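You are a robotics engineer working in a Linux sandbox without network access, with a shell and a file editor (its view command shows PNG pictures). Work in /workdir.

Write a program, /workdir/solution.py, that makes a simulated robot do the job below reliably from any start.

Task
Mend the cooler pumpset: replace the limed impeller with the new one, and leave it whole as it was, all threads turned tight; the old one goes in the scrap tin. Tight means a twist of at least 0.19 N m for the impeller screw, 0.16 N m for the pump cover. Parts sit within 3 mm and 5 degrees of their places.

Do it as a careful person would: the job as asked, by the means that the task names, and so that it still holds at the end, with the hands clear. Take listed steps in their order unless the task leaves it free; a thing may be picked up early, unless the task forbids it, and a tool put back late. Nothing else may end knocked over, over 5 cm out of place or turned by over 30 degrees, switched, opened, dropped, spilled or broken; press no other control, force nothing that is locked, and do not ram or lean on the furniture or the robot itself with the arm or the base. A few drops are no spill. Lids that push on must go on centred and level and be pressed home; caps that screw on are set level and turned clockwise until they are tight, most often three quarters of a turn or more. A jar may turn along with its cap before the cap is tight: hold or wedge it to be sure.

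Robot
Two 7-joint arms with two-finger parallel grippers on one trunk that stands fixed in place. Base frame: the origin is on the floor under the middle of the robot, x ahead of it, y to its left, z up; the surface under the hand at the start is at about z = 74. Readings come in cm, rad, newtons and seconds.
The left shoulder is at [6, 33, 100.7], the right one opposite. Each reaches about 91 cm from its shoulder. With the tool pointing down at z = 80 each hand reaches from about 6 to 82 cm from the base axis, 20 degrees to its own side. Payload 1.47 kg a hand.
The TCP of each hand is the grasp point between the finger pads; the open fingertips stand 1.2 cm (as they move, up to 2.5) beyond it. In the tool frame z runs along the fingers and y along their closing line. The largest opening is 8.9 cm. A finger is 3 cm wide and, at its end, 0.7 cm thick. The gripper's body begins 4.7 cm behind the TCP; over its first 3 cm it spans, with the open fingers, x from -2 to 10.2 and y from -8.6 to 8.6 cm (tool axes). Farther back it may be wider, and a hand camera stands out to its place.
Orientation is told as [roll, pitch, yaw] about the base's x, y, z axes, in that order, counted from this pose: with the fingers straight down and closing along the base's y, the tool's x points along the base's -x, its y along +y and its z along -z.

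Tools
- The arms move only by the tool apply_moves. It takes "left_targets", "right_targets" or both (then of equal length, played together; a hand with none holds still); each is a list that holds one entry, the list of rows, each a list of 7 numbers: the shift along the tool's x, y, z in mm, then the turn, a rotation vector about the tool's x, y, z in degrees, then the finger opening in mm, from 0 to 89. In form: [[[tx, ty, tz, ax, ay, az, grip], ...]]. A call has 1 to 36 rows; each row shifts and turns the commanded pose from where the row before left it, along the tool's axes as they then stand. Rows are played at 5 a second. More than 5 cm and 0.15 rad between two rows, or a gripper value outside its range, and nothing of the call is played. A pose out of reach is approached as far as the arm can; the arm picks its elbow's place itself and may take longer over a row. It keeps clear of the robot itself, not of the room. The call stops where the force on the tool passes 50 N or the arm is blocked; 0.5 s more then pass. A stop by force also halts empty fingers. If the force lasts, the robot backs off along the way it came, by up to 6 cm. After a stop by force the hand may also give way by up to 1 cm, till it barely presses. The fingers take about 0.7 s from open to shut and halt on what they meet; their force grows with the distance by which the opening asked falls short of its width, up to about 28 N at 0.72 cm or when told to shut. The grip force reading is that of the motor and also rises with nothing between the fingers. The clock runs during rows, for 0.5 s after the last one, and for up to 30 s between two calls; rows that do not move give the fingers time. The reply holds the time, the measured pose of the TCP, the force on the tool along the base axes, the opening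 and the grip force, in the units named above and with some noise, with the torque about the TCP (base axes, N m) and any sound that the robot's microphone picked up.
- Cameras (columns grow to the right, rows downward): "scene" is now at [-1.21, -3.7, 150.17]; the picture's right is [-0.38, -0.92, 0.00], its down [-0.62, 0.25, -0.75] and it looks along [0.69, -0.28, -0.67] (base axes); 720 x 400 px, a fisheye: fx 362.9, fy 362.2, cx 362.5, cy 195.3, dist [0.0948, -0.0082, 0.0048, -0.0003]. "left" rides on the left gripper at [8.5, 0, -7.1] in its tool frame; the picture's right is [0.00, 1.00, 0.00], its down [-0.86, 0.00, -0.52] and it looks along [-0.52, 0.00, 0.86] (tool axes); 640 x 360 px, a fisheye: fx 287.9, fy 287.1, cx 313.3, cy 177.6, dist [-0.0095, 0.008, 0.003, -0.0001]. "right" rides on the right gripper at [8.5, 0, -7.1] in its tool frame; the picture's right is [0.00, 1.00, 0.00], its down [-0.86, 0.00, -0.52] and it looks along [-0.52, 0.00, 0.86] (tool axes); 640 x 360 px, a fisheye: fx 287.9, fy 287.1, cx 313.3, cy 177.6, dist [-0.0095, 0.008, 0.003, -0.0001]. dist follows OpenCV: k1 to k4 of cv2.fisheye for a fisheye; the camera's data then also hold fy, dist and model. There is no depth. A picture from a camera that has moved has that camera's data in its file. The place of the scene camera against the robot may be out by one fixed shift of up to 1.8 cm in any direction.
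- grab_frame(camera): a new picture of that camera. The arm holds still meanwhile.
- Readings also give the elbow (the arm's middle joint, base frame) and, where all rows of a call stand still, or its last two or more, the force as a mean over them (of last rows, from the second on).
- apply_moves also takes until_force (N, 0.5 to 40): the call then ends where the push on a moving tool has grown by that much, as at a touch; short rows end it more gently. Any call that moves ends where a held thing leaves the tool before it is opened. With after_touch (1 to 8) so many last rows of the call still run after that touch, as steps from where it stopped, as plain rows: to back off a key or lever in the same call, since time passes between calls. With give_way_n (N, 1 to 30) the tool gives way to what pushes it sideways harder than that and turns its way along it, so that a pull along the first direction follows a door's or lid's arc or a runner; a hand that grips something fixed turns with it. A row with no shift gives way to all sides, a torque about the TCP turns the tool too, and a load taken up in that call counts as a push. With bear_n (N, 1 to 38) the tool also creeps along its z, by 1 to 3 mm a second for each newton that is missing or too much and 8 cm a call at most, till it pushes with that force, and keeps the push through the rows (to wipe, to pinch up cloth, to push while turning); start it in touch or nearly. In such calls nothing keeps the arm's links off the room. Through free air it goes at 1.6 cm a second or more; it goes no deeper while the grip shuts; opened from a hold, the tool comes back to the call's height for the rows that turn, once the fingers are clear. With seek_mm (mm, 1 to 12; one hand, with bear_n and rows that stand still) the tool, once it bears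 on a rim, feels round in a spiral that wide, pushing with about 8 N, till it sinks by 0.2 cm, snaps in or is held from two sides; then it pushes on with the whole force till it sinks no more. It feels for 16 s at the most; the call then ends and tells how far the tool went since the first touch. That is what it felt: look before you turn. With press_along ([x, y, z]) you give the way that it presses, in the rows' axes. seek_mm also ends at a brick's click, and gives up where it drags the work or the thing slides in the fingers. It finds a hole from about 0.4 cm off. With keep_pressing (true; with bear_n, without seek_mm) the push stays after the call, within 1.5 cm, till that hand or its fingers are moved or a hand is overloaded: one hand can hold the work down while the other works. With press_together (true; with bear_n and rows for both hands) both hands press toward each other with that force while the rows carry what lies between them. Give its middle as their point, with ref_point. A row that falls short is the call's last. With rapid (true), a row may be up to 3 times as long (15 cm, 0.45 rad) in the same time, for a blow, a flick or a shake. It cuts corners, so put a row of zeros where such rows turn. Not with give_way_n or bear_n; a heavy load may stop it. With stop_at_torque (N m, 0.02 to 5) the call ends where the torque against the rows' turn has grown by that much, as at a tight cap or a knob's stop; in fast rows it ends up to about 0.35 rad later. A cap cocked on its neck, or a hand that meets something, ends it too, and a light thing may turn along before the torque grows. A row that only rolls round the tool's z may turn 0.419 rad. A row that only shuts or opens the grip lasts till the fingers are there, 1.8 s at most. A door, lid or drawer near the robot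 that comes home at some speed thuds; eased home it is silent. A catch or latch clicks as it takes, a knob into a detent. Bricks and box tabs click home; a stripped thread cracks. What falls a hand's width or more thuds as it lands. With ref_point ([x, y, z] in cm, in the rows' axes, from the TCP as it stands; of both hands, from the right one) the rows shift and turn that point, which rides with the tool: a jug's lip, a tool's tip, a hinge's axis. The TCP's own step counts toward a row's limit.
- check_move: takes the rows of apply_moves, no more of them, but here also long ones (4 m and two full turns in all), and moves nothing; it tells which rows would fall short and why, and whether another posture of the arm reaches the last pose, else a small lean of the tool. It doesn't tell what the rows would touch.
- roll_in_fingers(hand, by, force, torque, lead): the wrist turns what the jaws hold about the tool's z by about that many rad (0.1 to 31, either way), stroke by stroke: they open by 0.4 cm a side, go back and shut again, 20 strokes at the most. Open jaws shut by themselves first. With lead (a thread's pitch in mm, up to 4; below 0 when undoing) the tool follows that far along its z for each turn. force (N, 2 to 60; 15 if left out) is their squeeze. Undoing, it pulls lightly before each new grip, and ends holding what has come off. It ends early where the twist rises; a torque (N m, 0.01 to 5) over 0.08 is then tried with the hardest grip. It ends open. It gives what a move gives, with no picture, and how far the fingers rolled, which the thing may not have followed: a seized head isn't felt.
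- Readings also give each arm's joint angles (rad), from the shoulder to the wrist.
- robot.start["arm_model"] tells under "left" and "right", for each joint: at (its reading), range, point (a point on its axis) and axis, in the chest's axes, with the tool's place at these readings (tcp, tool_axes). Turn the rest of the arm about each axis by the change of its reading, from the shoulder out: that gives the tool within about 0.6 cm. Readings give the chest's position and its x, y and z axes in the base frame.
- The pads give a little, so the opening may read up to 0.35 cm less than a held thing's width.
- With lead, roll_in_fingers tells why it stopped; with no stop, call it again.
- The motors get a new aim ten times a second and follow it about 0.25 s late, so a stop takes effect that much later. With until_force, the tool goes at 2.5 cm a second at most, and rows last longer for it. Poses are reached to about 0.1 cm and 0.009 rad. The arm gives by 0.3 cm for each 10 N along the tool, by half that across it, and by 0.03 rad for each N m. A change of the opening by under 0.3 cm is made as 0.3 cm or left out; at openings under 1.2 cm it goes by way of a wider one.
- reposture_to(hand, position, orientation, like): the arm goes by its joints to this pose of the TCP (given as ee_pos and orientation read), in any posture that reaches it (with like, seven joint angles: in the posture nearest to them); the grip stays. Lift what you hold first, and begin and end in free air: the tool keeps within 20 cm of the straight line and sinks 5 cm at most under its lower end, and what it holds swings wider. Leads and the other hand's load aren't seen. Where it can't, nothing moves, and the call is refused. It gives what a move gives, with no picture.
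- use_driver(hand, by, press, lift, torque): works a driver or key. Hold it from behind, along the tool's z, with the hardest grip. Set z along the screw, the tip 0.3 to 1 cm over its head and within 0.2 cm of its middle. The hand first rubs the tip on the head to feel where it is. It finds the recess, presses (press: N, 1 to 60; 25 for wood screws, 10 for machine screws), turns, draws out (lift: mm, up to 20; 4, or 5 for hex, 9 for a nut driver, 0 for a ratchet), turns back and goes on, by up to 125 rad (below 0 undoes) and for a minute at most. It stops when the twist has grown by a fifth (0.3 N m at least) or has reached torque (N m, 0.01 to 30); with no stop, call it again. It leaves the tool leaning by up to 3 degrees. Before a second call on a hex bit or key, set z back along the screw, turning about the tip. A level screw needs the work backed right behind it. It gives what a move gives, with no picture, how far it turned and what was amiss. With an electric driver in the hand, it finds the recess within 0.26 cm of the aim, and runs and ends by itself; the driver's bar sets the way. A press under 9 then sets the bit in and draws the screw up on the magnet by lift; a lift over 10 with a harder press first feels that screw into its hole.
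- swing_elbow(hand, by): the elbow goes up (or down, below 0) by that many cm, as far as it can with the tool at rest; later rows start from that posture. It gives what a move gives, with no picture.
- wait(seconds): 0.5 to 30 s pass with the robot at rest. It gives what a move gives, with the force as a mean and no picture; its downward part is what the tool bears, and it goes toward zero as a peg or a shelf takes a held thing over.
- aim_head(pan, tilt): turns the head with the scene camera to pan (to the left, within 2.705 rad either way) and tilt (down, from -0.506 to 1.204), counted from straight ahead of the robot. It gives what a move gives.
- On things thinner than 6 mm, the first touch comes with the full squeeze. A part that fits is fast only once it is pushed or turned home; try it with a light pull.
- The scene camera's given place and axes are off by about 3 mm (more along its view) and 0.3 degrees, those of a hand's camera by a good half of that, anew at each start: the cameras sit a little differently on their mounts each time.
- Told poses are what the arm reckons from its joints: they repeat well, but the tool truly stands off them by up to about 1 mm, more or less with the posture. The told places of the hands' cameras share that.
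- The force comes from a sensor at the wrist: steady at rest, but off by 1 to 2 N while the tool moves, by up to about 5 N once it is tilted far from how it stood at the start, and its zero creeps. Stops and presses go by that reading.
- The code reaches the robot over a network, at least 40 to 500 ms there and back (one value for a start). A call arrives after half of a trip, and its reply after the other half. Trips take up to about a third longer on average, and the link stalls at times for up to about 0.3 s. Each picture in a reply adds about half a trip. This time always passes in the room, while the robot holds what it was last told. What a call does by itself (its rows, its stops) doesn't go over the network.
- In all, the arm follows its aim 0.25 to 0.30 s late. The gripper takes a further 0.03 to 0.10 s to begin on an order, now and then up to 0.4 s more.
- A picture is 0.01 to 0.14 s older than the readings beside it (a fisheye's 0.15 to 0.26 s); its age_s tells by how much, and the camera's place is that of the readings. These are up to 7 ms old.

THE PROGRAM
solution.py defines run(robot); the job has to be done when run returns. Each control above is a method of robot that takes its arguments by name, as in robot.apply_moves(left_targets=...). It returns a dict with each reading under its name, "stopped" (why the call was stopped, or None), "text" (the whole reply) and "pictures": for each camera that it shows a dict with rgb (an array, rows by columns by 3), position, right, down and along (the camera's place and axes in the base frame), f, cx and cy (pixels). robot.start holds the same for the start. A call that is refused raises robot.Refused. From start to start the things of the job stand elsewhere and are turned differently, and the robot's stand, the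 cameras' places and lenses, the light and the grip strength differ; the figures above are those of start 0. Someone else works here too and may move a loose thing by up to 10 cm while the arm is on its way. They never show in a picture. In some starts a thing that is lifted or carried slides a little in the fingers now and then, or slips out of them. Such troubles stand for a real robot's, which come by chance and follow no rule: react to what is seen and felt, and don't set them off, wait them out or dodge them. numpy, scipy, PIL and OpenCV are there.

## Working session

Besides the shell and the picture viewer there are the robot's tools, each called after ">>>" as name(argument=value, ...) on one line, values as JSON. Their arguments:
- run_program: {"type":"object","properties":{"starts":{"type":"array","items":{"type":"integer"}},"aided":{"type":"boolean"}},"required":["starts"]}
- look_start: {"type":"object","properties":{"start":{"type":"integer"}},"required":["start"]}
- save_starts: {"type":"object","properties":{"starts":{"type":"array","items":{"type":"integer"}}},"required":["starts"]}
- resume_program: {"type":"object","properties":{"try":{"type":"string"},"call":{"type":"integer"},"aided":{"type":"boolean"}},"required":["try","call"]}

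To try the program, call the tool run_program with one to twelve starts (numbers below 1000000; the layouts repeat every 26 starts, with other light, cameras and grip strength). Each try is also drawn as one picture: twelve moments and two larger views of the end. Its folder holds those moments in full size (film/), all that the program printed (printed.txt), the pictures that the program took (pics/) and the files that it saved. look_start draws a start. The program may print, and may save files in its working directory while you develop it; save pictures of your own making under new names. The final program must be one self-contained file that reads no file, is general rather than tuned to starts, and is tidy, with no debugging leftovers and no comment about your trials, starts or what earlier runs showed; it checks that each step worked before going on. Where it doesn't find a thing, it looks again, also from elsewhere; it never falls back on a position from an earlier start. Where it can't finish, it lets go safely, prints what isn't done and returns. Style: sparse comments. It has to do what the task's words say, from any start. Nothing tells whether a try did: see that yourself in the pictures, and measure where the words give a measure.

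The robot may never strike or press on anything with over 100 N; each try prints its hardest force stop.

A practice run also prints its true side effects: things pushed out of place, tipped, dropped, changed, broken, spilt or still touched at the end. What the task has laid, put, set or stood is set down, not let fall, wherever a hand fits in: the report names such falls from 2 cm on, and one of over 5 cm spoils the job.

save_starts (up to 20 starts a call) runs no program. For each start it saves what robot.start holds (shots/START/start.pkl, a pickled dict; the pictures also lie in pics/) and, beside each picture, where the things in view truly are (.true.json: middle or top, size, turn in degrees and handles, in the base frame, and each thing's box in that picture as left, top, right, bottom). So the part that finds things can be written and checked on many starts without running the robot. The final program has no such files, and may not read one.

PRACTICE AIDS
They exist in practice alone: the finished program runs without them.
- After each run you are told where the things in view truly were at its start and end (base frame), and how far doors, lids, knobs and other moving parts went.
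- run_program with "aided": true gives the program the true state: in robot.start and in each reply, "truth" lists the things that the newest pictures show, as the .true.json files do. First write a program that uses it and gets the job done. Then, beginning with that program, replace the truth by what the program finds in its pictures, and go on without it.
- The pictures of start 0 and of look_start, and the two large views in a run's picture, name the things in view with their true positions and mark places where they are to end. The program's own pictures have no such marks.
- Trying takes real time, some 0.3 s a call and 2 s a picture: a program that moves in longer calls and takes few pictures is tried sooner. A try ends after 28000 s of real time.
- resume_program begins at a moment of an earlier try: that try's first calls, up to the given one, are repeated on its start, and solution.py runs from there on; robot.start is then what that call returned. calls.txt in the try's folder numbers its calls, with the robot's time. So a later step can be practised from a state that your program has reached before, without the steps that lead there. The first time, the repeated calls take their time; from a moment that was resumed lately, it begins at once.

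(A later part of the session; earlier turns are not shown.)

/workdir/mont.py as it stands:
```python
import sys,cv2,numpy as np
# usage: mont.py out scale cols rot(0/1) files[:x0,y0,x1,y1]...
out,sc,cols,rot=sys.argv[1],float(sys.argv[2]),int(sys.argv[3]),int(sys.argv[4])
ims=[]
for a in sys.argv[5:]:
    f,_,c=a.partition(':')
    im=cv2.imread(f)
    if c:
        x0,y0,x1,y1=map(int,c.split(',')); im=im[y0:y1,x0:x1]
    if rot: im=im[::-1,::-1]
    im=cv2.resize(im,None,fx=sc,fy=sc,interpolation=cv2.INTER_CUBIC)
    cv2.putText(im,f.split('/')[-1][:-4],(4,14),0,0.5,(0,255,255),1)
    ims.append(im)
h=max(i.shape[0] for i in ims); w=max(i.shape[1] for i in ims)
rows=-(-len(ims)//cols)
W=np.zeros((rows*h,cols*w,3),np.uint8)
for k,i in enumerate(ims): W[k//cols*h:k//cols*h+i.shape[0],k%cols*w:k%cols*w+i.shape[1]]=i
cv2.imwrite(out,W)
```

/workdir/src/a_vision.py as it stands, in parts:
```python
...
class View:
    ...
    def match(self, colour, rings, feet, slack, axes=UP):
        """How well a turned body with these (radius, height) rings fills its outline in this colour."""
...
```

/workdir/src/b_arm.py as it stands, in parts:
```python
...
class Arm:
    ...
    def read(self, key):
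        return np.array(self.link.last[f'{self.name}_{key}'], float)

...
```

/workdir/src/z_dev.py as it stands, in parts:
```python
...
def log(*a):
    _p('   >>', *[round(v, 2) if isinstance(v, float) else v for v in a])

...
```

>>> run_program(starts=[0,4,8,9,12,13,16,17,19,21,6,23], aided=true)

```text
start 0: the program ran to its end; ended at 586 s after 221 calls; force stops 0; side effects: none; picture: runs/019_start0/film.png
truly, at the start (base frame, cm): new impeller middle [43.8, -19.0, 75.4], turned -116.0 degrees; pump cover middle [65.0, -5.0, 90.6], turned -90.0 degrees; pump strainer middle [65.0, -5.0, 91.3], turned -90.0 degrees; kpump scrap top [58.8, 13.2, 74.4], turned -75.0 degrees
truly, at the end (base frame, cm): pump cover middle [65.0, -5.0, 90.6], turned 91.0 degrees; pump strainer middle [65.0, -5.0, 91.3], turned -90.0 degrees; limed impeller middle [59.7, 12.2, 75.8], turned -148.0 degrees; kpump scrap top [58.8, 13.2, 74.4], turned -75.0 degrees; stubby screwdriver middle [69.0, -31.6, 79.5], turned 88.0 degrees

start 4: the program ran to its end; ended at 41 s after 21 calls; force stops 0; side effects: none; picture: runs/019_start4/film.png
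truly, at the start (base frame, cm): new impeller middle [51.9, 1.9, 75.4], turned 11.0 degrees; pump cover middle [65.0, 5.0, 90.6], turned -90.0 degrees; pump strainer middle [65.0, 5.0, 91.3], turned -90.0 degrees; kpump scrap top [67.1, 35.5, 74.4], turned -121.0 degrees
truly, at the end (base frame, cm): new impeller middle [51.9, 1.9, 75.4], turned 11.0 degrees; pump cover middle [65.0, 5.0, 90.6], turned -90.0 degrees; pump strainer middle [53.6, -15.9, 77.7], turned -3.0 degrees; kpump scrap top [67.1, 35.5, 74.4], turned -121.0 degrees; stubby screwdriver middle [69.0, -21.6, 79.5], turned 90.0 degrees
<run_path>.Trouble: the strainer slipped out of the fingers

start 8: the program ran to its end; ended at 616 s after 221 calls; force stops 0; side effects: none; picture: runs/019_start8/film.png
truly, at the start (base frame, cm): new impeller middle [76.9, -12.1, 75.4], turned 62.0 degrees; pump cover middle [65.0, -5.0, 90.6], turned -90.0 degrees; pump strainer middle [65.0, -5.0, 91.3], turned -90.0 degrees; kpump scrap top [73.0, 18.1, 74.4], turned -83.0 degrees
truly, at the end (base frame, cm): pump strainer middle [65.0, -5.0, 91.3], turned -89.0 degrees; limed impeller middle [73.0, 19.4, 75.8], turned -131.0 degrees; kpump scrap top [73.0, 18.1, 74.4], turned -83.0 degrees; stubby screwdriver middle [69.1, -31.7, 79.5], turned 88.0 degrees

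start 9: the program ran to its end; ended at 571 s after 214 calls; force stops 0; side effects: none; picture: runs/019_start9/film.png
truly, at the start (base frame, cm): new impeller middle [53.0, -20.1, 75.4], turned -168.0 degrees; pump cover middle [65.0, 0.0, 90.6], turned -90.0 degrees; pump strainer middle [65.0, 0.0, 91.3], turned -90.0 degrees; kpump scrap top [74.1, 22.4, 74.4], turned -123.0 degrees
truly, at the end (base frame, cm): pump cover middle [65.0, 0.0, 90.6], turned 92.0 degrees; pump strainer middle [65.0, 0.0, 91.3], turned -90.0 degrees; limed impeller middle [74.9, 21.7, 75.8], turned -163.0 degrees; kpump scrap top [74.1, 22.4, 74.4], turned -123.0 degrees; stubby screwdriver middle [69.0, -26.6, 79.5], turned 81.0 degrees

start 12: the program ran to its end; ended at 549 s after 211 calls; force stops 0; side effects: none; picture: runs/019_start12/film.png
truly, at the start (base frame, cm): new impeller middle [70.2, -17.4, 75.4], turned -94.0 degrees; pump cover middle [65.0, -5.0, 90.6], turned -90.0 degrees; pump strainer middle [65.0, -5.0, 91.3], turned -90.0 degrees; kpump scrap top [64.8, 19.2, 74.4], turned -70.0 degrees
truly, at the end (base frame, cm): pump cover middle [65.0, -5.0, 90.6], turned 91.0 degrees; pump strainer middle [65.0, -5.0, 91.3], turned -95.0 degrees; limed impeller middle [52.8, 14.6, 75.4], turned -148.0 degrees; kpump scrap top [64.8, 19.2, 74.4], turned -70.0 degrees; scrap tin middle [64.8, 19.2, 75.6], turned -70.0 degrees; stubby screwdriver middle [69.1, -31.6, 79.5], turned 87.0 degrees; leaflet middle [93.7, 26.6, 87.3], turned -80.0 degrees
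<run_path>.Trouble: the limed impeller slipped out of the fingers

start 13: the program ran to its end; ended at 261 s after 98 calls; force stops 0; side effects: none; picture: runs/019_start13/film.png
truly, at the start (base frame, cm): new impeller middle [77.3, -19.0, 75.4], turned -41.0 degrees; pump cover middle [65.0, -10.0, 90.6], turned -90.0 degrees; pump strainer middle [65.0, -10.0, 91.3], turned -90.0 degrees; kpump scrap top [71.9, 15.9, 74.4], turned -69.0 degrees
truly, at the end (base frame, cm): new impeller middle [80.5, -16.3, 75.4], turned 71.0 degrees; impeller screw middle [47.9, -13.9, 76.5], turned -70.0 degrees; pump cover middle [54.0, -28.0, 75.9], turned 16.0 degrees; pump strainer middle [47.9, 0.1, 77.8], turned -133.0 degrees; limed impeller middle [47.9, -13.9, 75.4], turned -146.0 degrees; kpump scrap top [71.9, 15.9, 74.4], turned -69.0 degrees; stubby screwdriver middle [69.0, -36.6, 79.5], turned 88.0 degrees; leaflet middle [94.5, 8.6, 87.3], turned -78.0 degrees; scrap tin middle [71.9, 15.9, 75.6], turned -69.0 degrees; oil can middle [101.0, -52.0, 83.3], turned 70.0 degrees
<run_path>.Trouble: the new impeller slipped out of the fingers

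start 16: the program ran to its end; ended at 386 s after 120 calls; force stops 0; side effects: kpump screw is still touched; picture: runs/019_start16/film.png
truly, at the start (base frame, cm): new impeller middle [47.0, -6.5, 75.4], turned 101.0 degrees; pump cover middle [65.0, 5.0, 90.6], turned -90.0 degrees; pump strainer middle [65.0, 5.0, 91.3], turned -90.0 degrees; kpump scrap top [63.0, 30.2, 74.4], turned -121.0 degrees; scrap tin middle [63.0, 30.2, 75.6], turned -121.0 degrees
truly, at the end (base frame, cm): new impeller middle [47.0, -6.5, 75.4], turned 101.0 degrees; impeller screw middle [65.0, 5.0, 91.4], turned -80.0 degrees; pump cover middle [48.0, 20.1, 75.9], turned 38.0 degrees; pump strainer middle [46.1, 6.0, 77.8], turned -158.0 degrees; limed impeller middle [65.0, 5.0, 90.3], turned -90.0 degrees; kpump scrap top [63.0, 30.2, 74.4], turned -121.0 degrees; stubby screwdriver middle [69.0, -21.7, 79.5], turned 84.0 degrees; scrap tin middle [63.0, 30.2, 75.6], turned -121.0 degrees; leaflet middle [94.5, 27.7, 87.3], turned -78.0 degrees
<run_path>.Trouble: the screw does not come undone

start 17: the program ran to its end; ended at 357 s after 123 calls; force stops 0; side effects: kpump screw is still touched; picture: runs/019_start17/film.png
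truly, at the start (base frame, cm): new impeller middle [57.2, -18.2, 75.4], turned -148.0 degrees; pump cover middle [70.0, -15.0, 90.6], turned -90.0 degrees; pump strainer middle [70.0, -15.0, 91.3], turned -90.0 degrees; kpump scrap top [73.9, 15.6, 74.4], turned -99.0 degrees
truly, at the end (base frame, cm): new impeller middle [57.2, -18.2, 75.4], turned -148.0 degrees; impeller screw middle [70.0, -15.0, 91.4], turned -82.0 degrees; pump cover middle [58.0, -32.0, 75.9], turned 16.0 degrees; pump strainer middle [52.0, -6.0, 77.8], turned -135.0 degrees; limed impeller middle [70.0, -15.0, 90.3], turned -90.0 degrees; kpump scrap top [73.9, 15.6, 74.4], turned -99.0 degrees; stubby screwdriver middle [74.0, -41.7, 79.5], turned 86.0 degrees; scrap tin middle [73.9, 15.6, 75.6], turned -99.0 degrees; leaflet middle [96.3, 19.2, 87.3], turned -97.0 degrees
<run_path>.Trouble: the screw does not come undone

start 19: the program ran to its end; ended at 156 s after 57 calls; force stops 0; side effects: kpump driver is still touched; picture: runs/019_start19/film.png
truly, at the start (base frame, cm): new impeller middle [54.2, -11.1, 75.4], turned -137.0 degrees; pump cover middle [65.0, -10.0, 90.6], turned -90.0 degrees; pump strainer middle [65.0, -10.0, 91.3], turned -90.0 degrees; kpump scrap top [77.7, 14.9, 74.4], turned -91.0 degrees
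truly, at the end (base frame, cm): new impeller middle [54.2, -11.1, 75.4], turned -137.0 degrees; impeller screw middle [65.0, -10.0, 91.4], turned 49.0 degrees; pump cover middle [54.1, -28.1, 75.9], turned 15.0 degrees; pump strainer middle [48.1, 0.0, 77.8], turned -133.0 degrees; limed impeller middle [65.0, -10.0, 90.3], turned -90.0 degrees; kpump scrap top [77.7, 14.9, 74.4], turned -91.0 degrees; stubby screwdriver middle [69.0, -36.7, 79.5], turned 77.0 degrees; oil can middle [101.0, -52.0, 83.3], turned 70.0 degrees
<run_path>.Trouble: the screwdriver does not go back into its block

start 21: the program ran to its end; ended at 265 s after 91 calls; force stops 0; side effects: kpump worn is still touched; picture: runs/019_start21/film.png
truly, at the start (base frame, cm): new impeller middle [70.3, -23.3, 75.4], turned -123.0 degrees; pump cover middle [65.0, -10.0, 90.6], turned -90.0 degrees; pump strainer middle [65.0, -10.0, 91.3], turned -90.0 degrees; kpump scrap top [63.6, 25.3, 74.4], turned -67.0 degrees
truly, at the end (base frame, cm): new impeller middle [70.3, -23.3, 75.4], turned -123.0 degrees; impeller screw middle [64.5, -9.8, 92.6], turned -141.0 degrees; pump cover middle [54.0, -28.0, 75.9], turned 16.0 degrees; pump strainer middle [48.0, 0.0, 77.8], turned -133.0 degrees; limed impeller middle [65.1, -10.0, 90.9], turned -91.0 degrees; kpump scrap top [63.6, 25.3, 74.4], turned -67.0 degrees; stubby screwdriver middle [69.0, -36.7, 79.5], turned 88.0 degrees; leaflet middle [94.5, 10.4, 87.3], turned -83.0 degrees; scrap tin middle [63.6, 25.3, 75.6], turned -67.0 degrees
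<run_path>.Trouble: the limed impeller does not come off

start 6: the program ran to its end; ended at 292 s after 99 calls; force stops 0; side effects: kpump new is still touched; picture: runs/019_start6/film.png
truly, at the start (base frame, cm): new impeller middle [60.6, -24.5, 75.4], turned 86.0 degrees; pump cover middle [65.0, -10.0, 90.6], turned -90.0 degrees; pump strainer middle [65.0, -10.0, 91.3], turned -90.0 degrees; kpump scrap top [57.6, 23.6, 74.4], turned -113.0 degrees
truly, at the end (base frame, cm): new impeller middle [60.3, -24.5, 75.4], turned 89.0 degrees; impeller screw middle [33.9, 0.0, 76.5], turned -41.0 degrees; pump cover middle [48.0, -16.1, 75.9], turned 32.0 degrees; pump strainer middle [48.1, -0.1, 77.8], turned -133.0 degrees; limed impeller middle [34.1, 0.0, 75.4], turned -117.0 degrees; kpump scrap top [57.6, 23.6, 74.4], turned -113.0 degrees; scrap tin middle [57.6, 23.6, 75.6], turned -113.0 degrees
<run_path>.Trouble: reposture_to was refused: it found no way there; nothing moved

start 23: the program ran to its end; ended at 283 s after 103 calls; force stops 0; side effects: none; picture: runs/019_start23/film.png
truly, at the start (base frame, cm): new impeller middle [71.3, -21.3, 75.4], turned 121.0 degrees; pump cover middle [65.0, -10.0, 90.6], turned -90.0 degrees; pump strainer middle [65.0, -10.0, 91.3], turned -90.0 degrees; kpump scrap top [73.7, 7.5, 74.4], turned -104.0 degrees
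truly, at the end (base frame, cm): new impeller middle [48.4, 8.7, 75.4], turned 61.0 degrees; impeller screw middle [46.0, -14.0, 76.5], turned -68.0 degrees; pump cover middle [54.1, -28.0, 75.9], turned 19.0 degrees; pump strainer middle [48.0, 0.1, 77.8], turned -133.0 degrees; limed impeller middle [46.0, -14.0, 75.4], turned -145.0 degrees; kpump scrap top [73.7, 7.5, 74.4], turned -104.0 degrees; scrap tin middle [73.7, 7.5, 75.6], turned -104.0 degrees
<run_path>.Trouble: the new impeller slipped out of the fingers
```

```bash
cd /workdir && cat > lg.py <<'E'
import sys,re
f=sys.argv[1]; L=open(f'runs/{f}/log.txt').read().split('Traceback')[0].split('\n')
a=sys.argv[2] if len(sys.argv)>2 else '-20'; n=int(sys.argv[3]) if len(sys.argv)>3 else 999
i=len(L)+int(a) if a.startswith('-') else next(k for k,l in enumerate(L) if (l.startswith(a+' ') if a.isdigit() else a in l))
for l in L[max(i,0):i+n]:
    if re.match(r'\s+T (leaflet|oil can)',l): continue
    l=re.sub(r' +',' ',l).replace("'",'').replace('stopped in row','@').replace(' (right hand)','').replace(' (left hand)','').replace('until_force','uf').replace('stubby screwdriver','drv').replace(', ',' ')
    if 'J' not in sys.argv: l=re.sub(r' J( -?\d\.\d){7}','',l)
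    print(l[:260])
E
for s in 4 12 13 23; do echo == $s; python3 lg.py 019_start$s -13; done
```

```text
== 4
11 t26.1 L r15 {uf: 2.0} [65.01 5.06 97.57] [ 0. -0.1 -145.4] F [-0.2 0.1 0.5] Tz 0.01 w 0.0 @ 12: TOUCH
12 t26.9 L r1 [64.98 5.08 98.21] [ 0.1 -0.1 -145.4] F [-0.1 -0.2 0.2] Tz 0.0 w 0.0 
 >> top strainer 0.03
13 t28.2 L r1 [64.99 5.08 98.2] [ 0. -0.1 -145.4] F [0.0 -0.3 0.1] Tz 0.0 w 4.75 
14 t29.8 L r5 {uf: 5.0} [64.99 5.07 96.18] [ 0. -0.1 -145.4] F [-0.2 0.0 0.0] Tz 0.01 w 4.75 
15 t31.0 L r1 [64.98 5.01 96.19] [ 0.4 0.3 -145.4] F [1.7 -1.9 0.4] Tz 0.01 w 2.76 
16 t33.8 L r8 [64.99 5.05 96.17] [ 0.2 -0.3 -55.2] F [-2.6 0.3 0.4] Tz 0.05 w 2.76 
 >> pump [65.01 5.03 74.03]
17 t36.8 L r12 [65.0 5.0 99.44] [ 0.3 -0.3 -55.2] F [-0.1 0.0 -0.5] Tz 0.0 w 2.76 heard: pop
 T pump strainer [65.0 5.0 94.6] tilt 0 yaw -90.0 rel [ 0.02 -0.02 4.84]
18 t40.7 L r20 [48.01 -9.98 91.92] [ 0. 0. -135.7] F [0.0 -0.4 0.1] Tz 0.01 w 0.0 @ 16: the held thing left the tool heard: thud
 T pump strainer [53.9 -19.7 77.7] tilt 141 yaw -38.0 

== 12
 >> plan limed impeller 0.0 Pose(p=array([46.  12.  78.15]) yaw=np.float64(242.300527191945) tilt=array([ 0. -0. 0.]))
201 t535.2 R r20 [55.0 -54.02 102.01] [ -0.2 0.1 -113.3] F [0.0 0.1 -0.3] Tz 0.0 w 0.0 
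202 t539.0 L reposture_to [55.05 53.98 102.01] [ 0.2 0. -156.9] F [-0.4 -0.3 0.0] Tz 0.01 w 8.88 
203 t542.4 L r14 [45.95 12.05 83.96] [ -0.1 0.1 -117.6] F [-0.5 -0.6 -0.2] Tz 0.0 w 4.08 
204 grab_frame {camera: left}
 >> sight limed impeller [46.02 12.23 74. ] 0.87
205 t543.5 L r2 [46.02 12.2 80.59] [ -0.1 0.1 -117.6] F [-0.7 -0.2 0.2] Tz 0.01 w 4.08 
206 t545.1 L r5 {uf: 5.0} [46.07 12.3 78.09] [ -0.1 0.1 -117.6] F [-0.7 -0.5 0.2] Tz 0.01 w 4.08 
207 t546.3 L r1 [46.06 12.3 78.09] [ -0.1 0.1 -117.6] F [-0.6 -0.3 0.1] Tz 0.01 w 1.89 
 T limed impeller [45.9 12.0 75.4] tilt 0 yaw -127.0 rel [-0.35 0. 2.69]
208 t548.5 L r12 [57.11 16.2 91.53] [ -0.2 0. -117.6] F [-0.6 -0.1 0.4] Tz 0.0 w 0.0 @ 9: the held thing left the tool heard: thud
 T limed impeller [52.9 14.6 75.5] tilt 1 yaw -148.0 

== 13
 >> STEP fit_impeller
 >> plan new impeller 0.52 Pose(p=array([ 77.09 -19.15 78.13]) yaw=np.float64(-93.70980018648265) tilt=array([ 7.98 -0.52 0. ]))
90 t254.2 R r19 [77.07 -19.17 84.13] [ 0.3 7.9 -93.8] F [0.3 0.1 0.5] Tz 0.0 w 3.96 
91 grab_frame {camera: right}
 T limed impeller [47.9 -13.9 75.4] tilt 0 yaw -146.0 
 >> sight new impeller [ 77.51 -19.13 74. ] 1.0
92 t255.6 R r2 [77.49 -19.42 80.62] [ 0.3 7.9 -93.8] F [0.4 0.1 0.5] Tz 0.01 w 3.96 
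93 t257.3 R r5 {uf: 5.0} [77.48 -19.45 78.11] [ -0.2 7.9 -93.9] F [0.1 0.1 0.6] Tz 0.0 w 3.96 
94 t258.6 R r1 [77.5 -19.45 78.14] [ -0.2 7.9 -93.9] F [0.2 -0.1 0.6] Tz 0.0 w 1.88 
 T new impeller [77.5 -19.0 75.4] tilt 0 yaw -41.0 rel [ 0.07 -0.02 2.78]
95 t259.9 R r28 [77.21 -19.49 88.5] [ 3.3 9.1 -93.3] F [0.6 0.3 -0.2] Tz 0.01 w 0.0 @ 4: the held thing left the tool
 T new impeller [80.5 -16.3 75.4] tilt 0 yaw 71.0 

== 23
 >> put limed impeller [ 46. -14. 74.] 0.09
94 t266.7 R r3 [45.98 -14.02 80.91] [ 0.1 0.2 -64.6] F [0.1 0.0 0.2] Tz 0.01 w 3.46 
 >> STEP fit_impeller
 >> plan new impeller 2.13 Pose(p=array([ 71.42 -21.32 78.15]) yaw=np.float64(-229.87499678783928) tilt=array([-0. -0. 0.]))
95 t272.4 R r24 [71.37 -21.28 84.08] [ 0.2 0. 130.2] F [0.2 -0.2 0.4] Tz 0.02 w 3.95 
96 grab_frame {camera: right}
 >> sight new impeller [ 71.21 -21.24 74. ] 0.97
97 t273.9 R r2 [71.16 -21.19 80.67] [ 0.2 0. 130.3] F [0.2 -0.1 0.6] Tz 0.02 w 3.95 
98 t275.9 R r6 {uf: 5.0} [71.2 -21.27 78.12] [ 0.2 0. 130.2] F [-0.1 0.0 0.6] Tz 0.03 w 3.95 
99 t277.2 R r1 [71.19 -21.23 78.13] [ 0.2 0. 130.2] F [-0.1 -0.2 0.4] Tz 0.03 w 1.89 
100 t281.9 R r28 [48.02 13.9 97.36] [ 0. 0.2 130.1] F [0.5 -0.6 0.5] Tz 0.02 w 0.0 @ 21: the held thing left the tool heard: thud
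 T new impeller [48.4 9.0 76.5] tilt 5 yaw 74.0 
```

```bash
cd /workdir && echo == 16; python3 lg.py 019_start16 use_driver 22; echo == 17; python3 lg.py 019_start17 use_driver 3;  python3 lg.py 019_start17 -12; echo == 19; python3 lg.py 019_start19 use_driver 30; echo == 21; python3 lg.py 019_start21 -26; echo == 6; python3 lg.py 019_start6 -22 99 J
```

```text
== 16
47 t174.6 R use_driver {by: -2.44 press: 10 lift: 4} [64.68 5.66 97.75] [ -7.5 1.9 132.5] F [-0.4 0.5 -0.2] Tz -0.01 w 3.36 the bit has slid off the head turned: 0.0 stopped: the bit has slid off the head
 T drv [64.9 5.7 95.5] tilt 84 yaw -6.0 rel [0.04 0.11 2.26]
 >> tip [0.51 1.08 0.02]
48 t179.9 R r22 [68.85 -22.02 88.4] [ 0. -0.1 -90.2] F [-0.2 0.6 -0.3] Tz 0.0 w 3.31 
 T drv [68.8 -21.8 86.4] tilt 84 yaw 84.0 rel [ 0.22 -0.05 2. ]
49 t181.4 R r3 [68.91 -21.95 87.09] [ 0. -0.1 -89.6] F [-0.3 0.5 -0.6] Tz -0.01 w 3.31 
 T drv [68.9 -21.8 85.1] tilt 84 yaw 84.0 rel [ 0.15 -0.01 1.99]
50 t186.3 R r20 {uf: 6.0} [69.0 -21.85 81.53] [ 0.1 0.1 -90. ] F [-1.6 2.7 3.7] Tz 0.0 w 3.31 
 T drv [69.0 -21.6 79.5] tilt 84 yaw 84.0 rel [ 0.25 -0. 2.03]
 >> holster -0.42
51 t189.3 R r5 [68.98 -22.02 87.54] [ 0. 0.3 -90.1] F [-0.5 0.4 -0.1] Tz -0.01 w 5.25 
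 T drv [69.0 -21.7 79.5] tilt 83 yaw 84.0 
 >> STEP remove_impeller
52 t193.4 R r16 [54.93 -53.97 102.08] [ 0. -0.1 -113.2] F [-0.4 0.2 0.3] Tz -0.01 w 5.25 
53 t199.1 L r24 [65.05 5.02 96.1] [0.1 0.1 4.7] F [0.1 -0.5 -0.5] Tz -0.01 w 2.0 
54 t201.0 L r4 [65.07 5.02 94.59] [0.1 0.1 4.7] F [0.5 -0.4 0.0] Tz 0.0 w 1.39 
55 t203.3 L r9 {uf: 2.0} [65.08 5.02 94.31] [0.1 0.1 4.7] F [-0.2 -0.5 0.3] Tz 0.0 w 1.39 @ 7: TOUCH
56 t204.8 L r2 [65.11 5.05 94.35] [0.1 0. 4.8] F [0.4 -0.1 2.6] Tz 0.03 w 0.87 
 >> screw height 0.02
57 t208.3 L r13 [65.07 4.95 94.36] [ 0.1 0.1 -55.4] F [1.6 -0.6 -0.3] Tz -0.03 w 0.87 
58 t212.6 L r16 [65.02 5.02 94.7] [-0.2 0. 4.3] F [0.2 -0.1 -0.1] Tz 0.0 w 1.36 
59 t215.4 L r9 {uf: 2.0} [65.07 5.01 94.33] [-0.1 0. 4.4] F [0.0 -0.1 0.7] Tz 0.0 w 1.36 @ 9: TOUCH
== 17
48 t161.5 R use_driver {by: -2.44 press: 10 lift: 4} [68.93 -15.31 99.2] [ -0.9 -2.7 -18. ] F [-0.3 0.0 -0.7] Tz 0.0 w 3.37 turned: -2.426
 T drv [68.5 -15.1 96.7] tilt 86 yaw 147.0 rel [0.59 0.1 2.47]
 >> tip [-0.76 -0.54 1.38]
112 t337.7 R r9 {uf: 2.0} [69.98 -14.99 94.31] [ 0.1 0.1 46. ] F [-1.6 0.3 0.9] Tz 0.01 w 1.36 @ 9: TOUCH
113 t339.1 R r2 [69.97 -15.0 94.37] [ 0. 0. 46.] F [-0.7 0.3 2.6] Tz 0.01 w 0.88 
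 >> screw height -0.01
114 t342.4 R r13 [69.98 -14.95 94.36] [ -0.2 -0.3 -14.3] F [1.3 1.1 0.1] Tz -0.02 w 0.88 
115 t343.6 R r3 [69.98 -14.95 94.36] [ -0.3 -0.2 -14.4] F [0.3 0.2 -3.9] Tz 0.01 w 0.88 
116 t348.0 R r16 [69.96 -14.99 94.72] [ 0.2 0. 45.9] F [-0.5 -0.2 0.1] Tz 0.01 w 1.36 
117 t350.5 R r9 {uf: 2.0} [69.99 -14.97 94.3] [ 0.2 0. 46. ] F [-0.7 -0.2 1.1] Tz 0.02 w 1.36 @ 9: TOUCH
118 t351.7 R r2 [70.0 -14.97 94.34] [ 0.1 -0.1 46. ] F [-0.6 -0.1 2.7] Tz 0.01 w 0.88 
 >> screw height -0.02
119 t354.9 R r13 [69.97 -14.94 94.35] [ 0. -0.2 -14.3] F [0.7 1.0 0.2] Tz -0.07 w 0.88 
120 t356.2 R r3 [69.97 -14.94 94.35] [ -0.1 -0.1 -14.2] F [-0.4 0.0 -3.5] Tz 0.01 w 0.88 

== 19
48 t137.4 R use_driver {by: -2.44 press: 10 lift: 4} [64.91 -10.0 99.34] [ -0.2 0.4 -130.6] F [0.5 0.1 -0.1] Tz 0.0 w 3.34 turned: -2.426
 T drv [65.2 -9.8 96.9] tilt 82 yaw 45.0 rel [0.32 0.1 2.44]
 >> tip [-0.04 -0.03 1.55]
49 t141.0 R r15 [68.89 -36.72 88.38] [ -0.1 -0.2 -90. ] F [0.2 -0.4 -0.4] Tz 0.01 w 3.34 
 T drv [68.9 -36.5 85.9] tilt 83 yaw 84.0 rel [0.23 0.01 2.48]
50 t142.2 R r3 [68.86 -36.8 87.1] [ -0.1 0.3 -90. ] F [0.4 0.0 -0.9] Tz 0.01 w 3.34 
 T drv [68.9 -36.5 84.7] tilt 83 yaw 84.0 rel [0.29 0.04 2.4 ]
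51 t146.2 R r20 {uf: 6.0} [68.93 -36.7 82.85] [ -0.1 0.3 -90. ] F [0.6 -0.4 0.7] Tz 0.01 w 3.34 @ 17: TOUCH
 T drv [69.0 -36.6 79.5] tilt 83 yaw 82.0 rel [0.08 0.08 3.35]
52 t147.4 R r6 {uf: 6.0} [68.95 -36.68 82.85] [ -0.1 0.3 -90. ] F [0.4 -0.5 0.3] Tz 0.01 w 3.34 @ 3: TOUCH
 >> holster 0.9
53 t154.2 R r3 {bear_n: 5 seek_mm: 4} [68.84 -36.82 82.86] [ 0.9 0.8 -89.7] F [0.9 0.6 0.0] Tz 0.01 w 3.34 @ 3: it sank and bears again or is held from two sides the right tool went since the first touch: [-0.1 -0.12 0.01]
 T drv [69.0 -36.7 79.5] tilt 83 yaw 76.0 rel [0.07 0.11 3.36]
54 t155.4 R r5 {uf: 4.0} [68.85 -36.82 82.85] [ 0.7 0.8 -89.7] F [1.1 0.3 0.4] Tz 0.01 w 3.34 @ 3: TOUCH

== 21
68 t215.9 R r2 [65.0 -10.06 94.55] [ 0.2 0. 51.5] F [-0.8 0.1 2.8] Tz 0.01 w 0.88 
 >> screw height 0.25
69 t219.2 R r13 [64.98 -9.99 94.64] [-0.1 -0.1 -8.5] F [-0.4 1.7 0.2] Tz 0.02 w 0.88 
70 t223.6 R r16 [65.02 -10.01 94.92] [ 0.1 0. 51.1] F [-0.1 0.4 0.0] Tz 0.01 w 1.28 
71 t226.0 R r9 {uf: 2.0} [64.96 -9.98 94.61] [ 0. 0. 51.3] F [-0.2 0.4 0.9] Tz 0.0 w 1.28 @ 9: TOUCH
72 t227.4 R r2 [64.97 -9.99 94.61] [ 0. -0.1 51.3] F [0.1 0.2 2.4] Tz 0.02 w 0.88 
 >> screw height 0.34
73 t230.7 R r13 [64.99 -9.98 94.67] [-0.1 0. -8.4] F [-0.3 0.6 -0.2] Tz 0.01 w 0.88 
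74 t234.9 R r16 [65.03 -10.03 95.05] [ 0. -0.1 51.2] F [-0.3 0.4 0.1] Tz 0.0 w 1.36 
75 t237.4 R r9 {uf: 2.0} [65.03 -10.07 94.65] [ 0. -0.1 51.4] F [-0.4 0.2 1.0] Tz 0.01 w 1.36 @ 9: TOUCH
76 t238.8 R r2 [65.01 -10.02 94.67] [ 0. -0.2 51.4] F [-0.9 1.0 2.4] Tz 0.01 w 0.88 
 >> screw height 0.38
77 t242.1 R r13 [64.99 -10.0 94.74] [ 0.1 -0.2 -8.4] F [-0.7 0.5 0.0] Tz 0.0 w 0.88 
78 t246.2 R r16 [65.0 -10.03 95.1] [ 0. -0.2 51.4] F [-0.3 0.3 0.0] Tz 0.0 w 1.36 
79 t248.8 R r9 {uf: 2.0} [65.0 -10.04 94.74] [ 0. -0.2 51.5] F [-0.5 0.4 0.8] Tz 0.01 w 1.36 @ 9: TOUCH
80 t250.1 R r2 [65.02 -9.97 94.77] [-0.3 0.1 51.5] F [-0.3 0.5 2.5] Tz 0.01 w 0.88 
 >> screw height 0.47
81 t253.4 R r13 [64.99 -9.99 94.81] [-0.2 0. -8.7] F [0.4 0.7 0.0] Tz 0.01 w 0.88 
82 t254.8 R r3 [64.99 -10.0 95.0] [-0.2 -0.1 -8.7] F [0.0 0.4 0.0] Tz 0.0 w 0.88 
83 t256.1 R r3 {uf: 2.5} [64.99 -10.01 95.36] [-0.2 -0.1 -8.7] F [0.0 0.6 -0.2] Tz 0.0 w 0.88 
84 t258.4 R r8 {uf: 2.0} [65.01 -9.99 94.84] [-0.2 -0.1 -8.7] F [0.0 0.6 -0.1] Tz 0.03 w 0.88 @ 8: TOUCH
85 t259.5 R r1 [65.0 -9.99 94.84] [-0.2 -0.1 -8.7] F [-0.2 0.4 0.0] Tz 0.01 w 3.0 
86 t261.1 R r4 {uf: 4.0} [65.04 -9.99 93.1] [-0.2 -0.1 -8.7] F [-0.2 0.5 0.1] Tz 0.0 w 3.0 
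87 t262.2 R r1 [65.04 -9.99 93.08] [-0.2 -0.1 -8.7] F [-0.1 0.5 0.2] Tz 0.01 w 1.88 
88 t264.2 R r14 {uf: 10} [64.68 -9.99 93.67] [ 0.6 0.6 -8.6] F [-16.9 -7.1 10.7] Tz -0.64 w 1.84 @ 7: TOUCH

== 6
81 t251.1 R r3 {uf: 2.5} [65.02 -9.9 95.23] [ 0. -0.2 -8.5] F [-0.2 0.2 -0.5] Tz 0.02 w 0.87 J -0.1 0.7 0.8 1.2 -0.5 1.4 -2.3 
82 t254.0 R r8 {uf: 2.0} [65.02 -9.89 94.74] [ 0. -0.1 -8.5] F [-0.3 -0.1 0.4] Tz 0.02 w 0.87 J -0.1 0.7 0.8 1.3 -0.5 1.4 -2.3 @ 8: TOUCH
83 t255.3 R r1 [65.02 -9.89 94.74] [ 0. -0.1 -8.5] F [-0.3 0.0 -0.1] Tz 0.03 w 3.0 J -0.1 0.7 0.8 1.3 -0.5 1.4 -2.3 
84 t257.0 R r4 {uf: 4.0} [65.0 -9.88 92.99] [ 0. -0.1 -8.5] F [-0.3 0.2 -0.2] Tz 0.03 w 3.0 J -0.2 0.8 0.8 1.3 -0.5 1.3 -2.3 
85 t258.3 R r1 [65.0 -9.84 92.99] [-0.1 0.4 -8.5] F [-0.6 -0.1 -0.3] Tz 0.03 w 1.89 J -0.1 0.8 0.8 1.3 -0.5 1.3 -2.3 
86 t262.1 R r14 {uf: 10} [65.01 -9.85 96.39] [-0.1 0.4 -8.5] F [-0.2 0.0 -0.3] Tz 0.01 w 1.89 J -0.1 0.7 0.8 1.2 -0.5 1.4 -2.4 
87 t269.8 R r34 [33.87 0.01 79.28] [ 0.1 0.1 -40.2] F [-0.4 -0.1 -0.4] Tz 0.02 w 1.83 J -0.0 0.3 0.9 2.4 -0.4 0.6 -1.3 
88 t272.4 R r8 {uf: 2.5} [33.93 0.03 78.1] [ 0.1 0.1 -40.2] F [-0.3 -0.2 -0.2] Tz 0.02 w 1.83 J 0.0 0.3 0.8 2.4 -0.4 0.6 -1.3 @ 8: TOUCH
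 >> put limed impeller [34. 0. 74.] -0.05
89 t274.1 R r3 [33.95 -0.01 80.72] [ 0.1 0.1 -40.2] F [-0.5 0.1 -0.4] Tz 0.01 w 3.45 J -0.1 0.2 0.9 2.4 -0.3 0.6 -1.3 
 >> STEP fit_impeller
 >> plan new impeller 0.28 Pose(p=array([ 60.2  -24.53 78.15]) yaw=np.float64(-336.11475582875323) tilt=array([-0. 0. 0.]))
90 t281.5 R r32 [60.17 -24.52 84.06] [ 0.2 0. 23.8] F [-0.2 0.2 -0.4] Tz 0.02 w 4.05 J -2.0 -1.0 1.8 1.8 1.0 1.3 2.2 
91 grab_frame {camera: right}
 >> sight new impeller [ 60.26 -24.5 74. ] 1.0
92 t283.5 R r2 [60.23 -24.53 80.56] [ 0.2 0.1 23.8] F [-0.2 0.1 -0.2] Tz 0.02 w 4.05 J -2.0 -1.0 1.8 1.8 1.1 1.2 2.2 
93 t285.4 R r5 {uf: 5.0} [60.24 -24.48 78.09] [ 0.2 0. 23.8] F [-0.3 0.1 -0.1] Tz 0.01 w 4.05 J -2.0 -1.1 1.9 1.8 1.1 1.2 2.2 
94 t286.7 R r1 [60.23 -24.48 78.08] [ 0.2 0. 23.8] F [-0.4 0.1 0.0] Tz 0.01 w 1.8 J -2.0 -1.1 1.9 1.8 1.1 1.2 2.2 
 T new impeller [60.5 -24.4 75.4] tilt 0 yaw 87.0 rel [-0.28 -0.04 2.68]
95 t290.0 R r8 [60.23 -24.51 78.12] [ 0.2 -0.2 113.7] F [-0.3 0.0 -0.2] Tz 0.01 w 1.77 J -2.1 -0.9 2.0 1.8 1.0 1.1 0.7 
 T new impeller [60.3 -24.5 75.4] tilt 0 yaw 89.0 rel [ 0.03 -0.08 2.72]
```

```bash
cd /workdir && cat > slides.py <<'E'
import re,glob,sys
import numpy as np
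for f in sorted(glob.glob(f'runs/{sys.argv[1]}_*/log.txt')):
    last={}; w=9; call=''
    for l in open(f):
        m=re.match(r'(\d+) t(\S+) (\w) (\S+).*? w (\S+)',l)
        if m:
            w=float(m.group(5)); call=m.group(1)+' '+m.group(4); 
            if 'left the tool' in l or 'thud' in l: print(f[5:-8],call,'LOST',l[l.index(' w '):][:8], 'thud' in l)
            if last.get('w') is not None and abs(w-last['w'])>0.25: last={}
            last['w']=w; continue
        m=re.match(r'\s+T (.*?) \[.* tilt (\S+) yaw \S+ rel \[(.*)\]',l)
        if m:
            n=m.group(1); r=np.array(m.group(3).split(),float); t=int(m.group(2))
            if n in last and 0.5<w<3.4 and np.linalg.norm(r-last[n][0])>0.22 and abs(w-{'pump strainer':2.8,'pump cover':2.96,'stubby screwdriver':3.3,'impeller screw':.88}.get(n,1.85))<.15:
                print(f[5:-8],call,n,last[n][0],'->',r,'tilt',last[n][1],t,'w',w)
            last[n]=(r,t)
E
python3 slides.py 019
```

```text
019_start0 202 r18 pump strainer [0.04 0.06 4.93] -> [ 0.11 -0.04  4.67] tilt 0 0 w 2.76
019_start12 102 r8 new impeller [-0.18 -0.    2.69] -> [0.02 0.04 2.8 ] tilt 0 0 w 1.79
019_start12 171 r8 pump cover [-0.67 -0.05  2.9 ] -> [-0.02 -0.01  2.92] tilt 0 0 w 2.96
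019_start12 196 r18 pump strainer [-0.02  0.03  4.91] -> [ 0.12 -0.04  4.65] tilt 0 0 w 2.8
019_start12 208 r12 LOST  w 0.0 J True
019_start13 95 r28 LOST  w 0.0 J False
019_start16 47 use_driver stubby screwdriver [0.33 0.1  2.44] -> [0.04 0.11 2.26] tilt 88 84 w 3.36
019_start16 48 r22 stubby screwdriver [0.04 0.11 2.26] -> [ 0.22 -0.05  2.  ] tilt 84 84 w 3.31
019_start17 44 r8 stubby screwdriver [ 0.28 -0.42  2.32] -> [0.61 0.14 2.52] tilt 82 83 w 3.37
019_start17 49 r18 stubby screwdriver [0.59 0.1  2.47] -> [ 0.8  -0.    2.16] tilt 86 82 w 3.32
019_start19 51 r20 stubby screwdriver [0.29 0.04 2.4 ] -> [0.08 0.08 3.35] tilt 83 83 w 3.34
019_start23 44 r8 stubby screwdriver [ 0.37 -0.4   2.44] -> [0.48 0.16 2.48] tilt 84 83 w 3.36
019_start23 48 use_driver stubby screwdriver [0.39 0.16 2.42] -> [0.64 0.03 1.92] tilt 83 83 w 3.33
019_start23 100 r28 LOST  w 0.0 J True
019_start4 18 r20 LOST  w 0.0 J True
019_start6 95 r8 new impeller [-0.28 -0.04  2.68] -> [ 0.03 -0.08  2.72] tilt 0 0 w 1.77
019_start8 202 r18 pump strainer [-0.06 -0.04  4.87] -> [ 0.03 -0.02  4.62] tilt 0 0 w 2.76
019_start9 44 r8 stubby screwdriver [ 0.35 -0.27  2.4 ] -> [0.46 0.09 2.33] tilt 82 83 w 3.36
019_start9 48 use_driver stubby screwdriver [0.55 0.06 2.39] -> [0.65 0.08 2.17] tilt 85 82 w 3.33
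019_start9 100 r8 new impeller [0.05 0.09 2.66] -> [-0.04 -0.12  2.69] tilt 0 0 w 1.89
019_start9 169 r8 pump cover [-0.01  0.14  2.83] -> [-0.08 -0.12  2.85] tilt 0 0 w 3.01
019_start9 175 r13 pump cover [ 0.04 -0.08  2.85] -> [ 0.09 -0.07  3.1 ] tilt 0 0 w 3.01
019_start9 177 r13 pump cover [ 0.09 -0.07  3.1 ] -> [-0.1   0.06  3.06] tilt 0 0 w 2.88
019_start9 192 r19 pump strainer [-0.05  0.08  4.85] -> [ 0.08 -0.1   4.83] tilt 0 1 w 2.8
```

View /workdir/runs/019_start21/film.png

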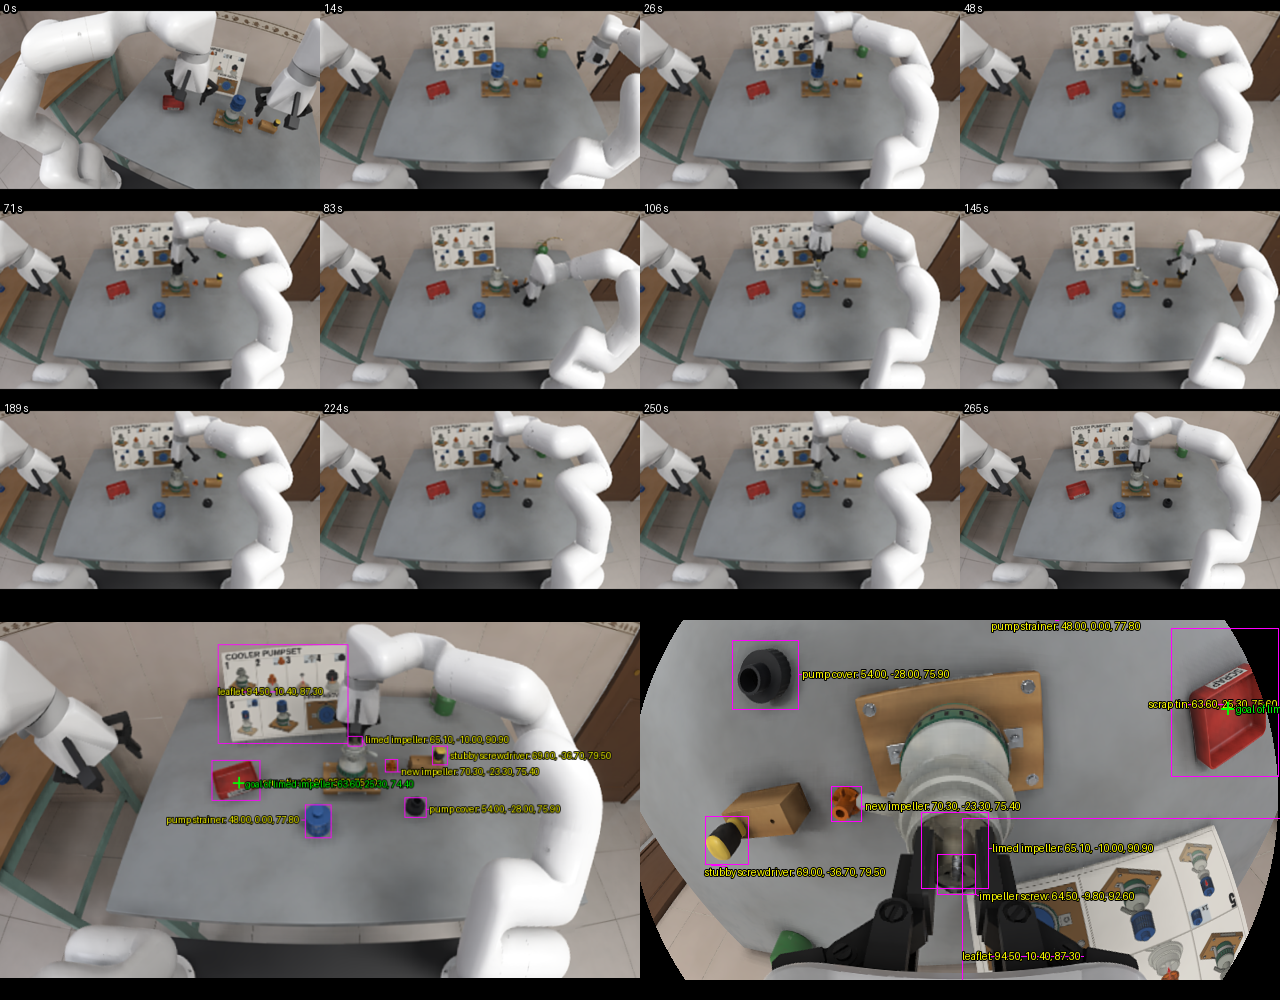

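```bash
cd /workdir && ls runs/019_start21/pics | grep png; f=$(ls runs/019_start21/pics/*right.png | tail -1); python3 mont.py v/a.png 4 1 0 $f:230,160,400,320; python3 lg.py 019_start21 -8 | head; tail -22 runs/019_start21/log.txt | grep " T "; python3 lg.py 019_start17 ">> STEP loosen" 22
```

```text
000_left.png
000_right.png
000_scene.png
005_scene.png
006_left.png
007_right.png
011_right.png
050_right.png
115_left.png
116_right.png
117_scene.png
82 t254.8 R r3 [64.99 -10.0 95.0] [-0.2 -0.1 -8.7] F [0.0 0.4 0.0] Tz 0.0 w 0.88 
83 t256.1 R r3 {uf: 2.5} [64.99 -10.01 95.36] [-0.2 -0.1 -8.7] F [0.0 0.6 -0.2] Tz 0.0 w 0.88 
84 t258.4 R r8 {uf: 2.0} [65.01 -9.99 94.84] [-0.2 -0.1 -8.7] F [0.0 0.6 -0.1] Tz 0.03 w 0.88 @ 8: TOUCH
85 t259.5 R r1 [65.0 -9.99 94.84] [-0.2 -0.1 -8.7] F [-0.2 0.4 0.0] Tz 0.01 w 3.0 
86 t261.1 R r4 {uf: 4.0} [65.04 -9.99 93.1] [-0.2 -0.1 -8.7] F [-0.2 0.5 0.1] Tz 0.0 w 3.0 
87 t262.2 R r1 [65.04 -9.99 93.08] [-0.2 -0.1 -8.7] F [-0.1 0.5 0.2] Tz 0.01 w 1.88 
88 t264.2 R r14 {uf: 10} [64.68 -9.99 93.67] [ 0.6 0.6 -8.6] F [-16.9 -7.1 10.7] Tz -0.64 w 1.84 @ 7: TOUCH

 >> STEP loosen_screw
 >> plan screwdriver 0.01 Pose(p=array([ 73.84 -41.94 81.95]) yaw=np.float64(-180.0) tilt=array([ 0. -0. 0.]))
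39 t91.3 R r15 [73.88 -41.98 87.94] [ -0.1 0.1 -179.9] F [0.1 -0.1 0.0] Tz 0.01 w 5.39 
40 grab_frame {camera: right}
 >> sight screwdriver [ 73.71 -42.06 74.76] 0.85
 >> flats 1.17 0.09
41 t92.5 R r2 [73.75 -42.1 84.4] [ -0.2 -0.3 -179. ] F [-0.1 -0.1 0.3] Tz 0.0 w 5.39 
42 t94.1 R r5 {uf: 5.0} [73.77 -42.11 81.9] [ -0.1 -0.3 -179. ] F [-0.1 0.1 0.0] Tz 0.01 w 5.39 
43 t95.9 R r1 [73.72 -42.13 81.92] [ -0.1 0.2 -179.1] F [0.2 -0.2 0.1] Tz 0.0 w 3.12 
 T drv [74.0 -41.7 79.6] tilt 82 yaw 90.0 rel [ 0.28 -0.42 2.32]
44 t99.2 R r8 [73.86 -42.21 82.02] [ 0.3 -0.1 -88.7] F [3.2 -1.0 0.5] Tz -0.01 w 3.37 
 T drv [74.0 -41.6 79.5] tilt 83 yaw 72.0 rel [0.61 0.14 2.52]
45 t101.0 R r6 [73.81 -42.12 87.22] [ 0.2 0. -88.7] F [0.0 0.2 -0.8] Tz 0.0 w 3.37 
 T drv [73.9 -41.6 84.8] tilt 83 yaw 73.0 rel [0.52 0.09 2.42]
46 t105.4 R r19 [69.88 -14.95 99.99] [ 0.2 -0.6 -14.4] F [-0.1 0.1 -0.6] Tz 0.0 w 3.37 
 T drv [69.4 -14.7 97.6] tilt 84 yaw 146.0 rel [0.55 0.12 2.38]
47 t106.4 R r2 [69.88 -14.95 99.98] [ 0.2 -0.6 -14.4] F [-0.1 0.1 -0.7] Tz 0.0 w 3.37 
 T drv [69.4 -14.7 97.5] tilt 84 yaw 146.0 rel [0.55 0.12 2.47]
48 t161.5 R use_driver {by: -2.44 press: 10 lift: 4} [68.93 -15.31 99.2] [ -0.9 -2.7 -18. ] F [-0.3 0.0 -0.7] Tz 0.0 w 3.37 turned: -2.426
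 T drv [68.5 -15.1 96.7] tilt 86 yaw 147.0 rel [0.59 0.1 2.47]
 >> tip [-0.76 -0.54 1.38]
```

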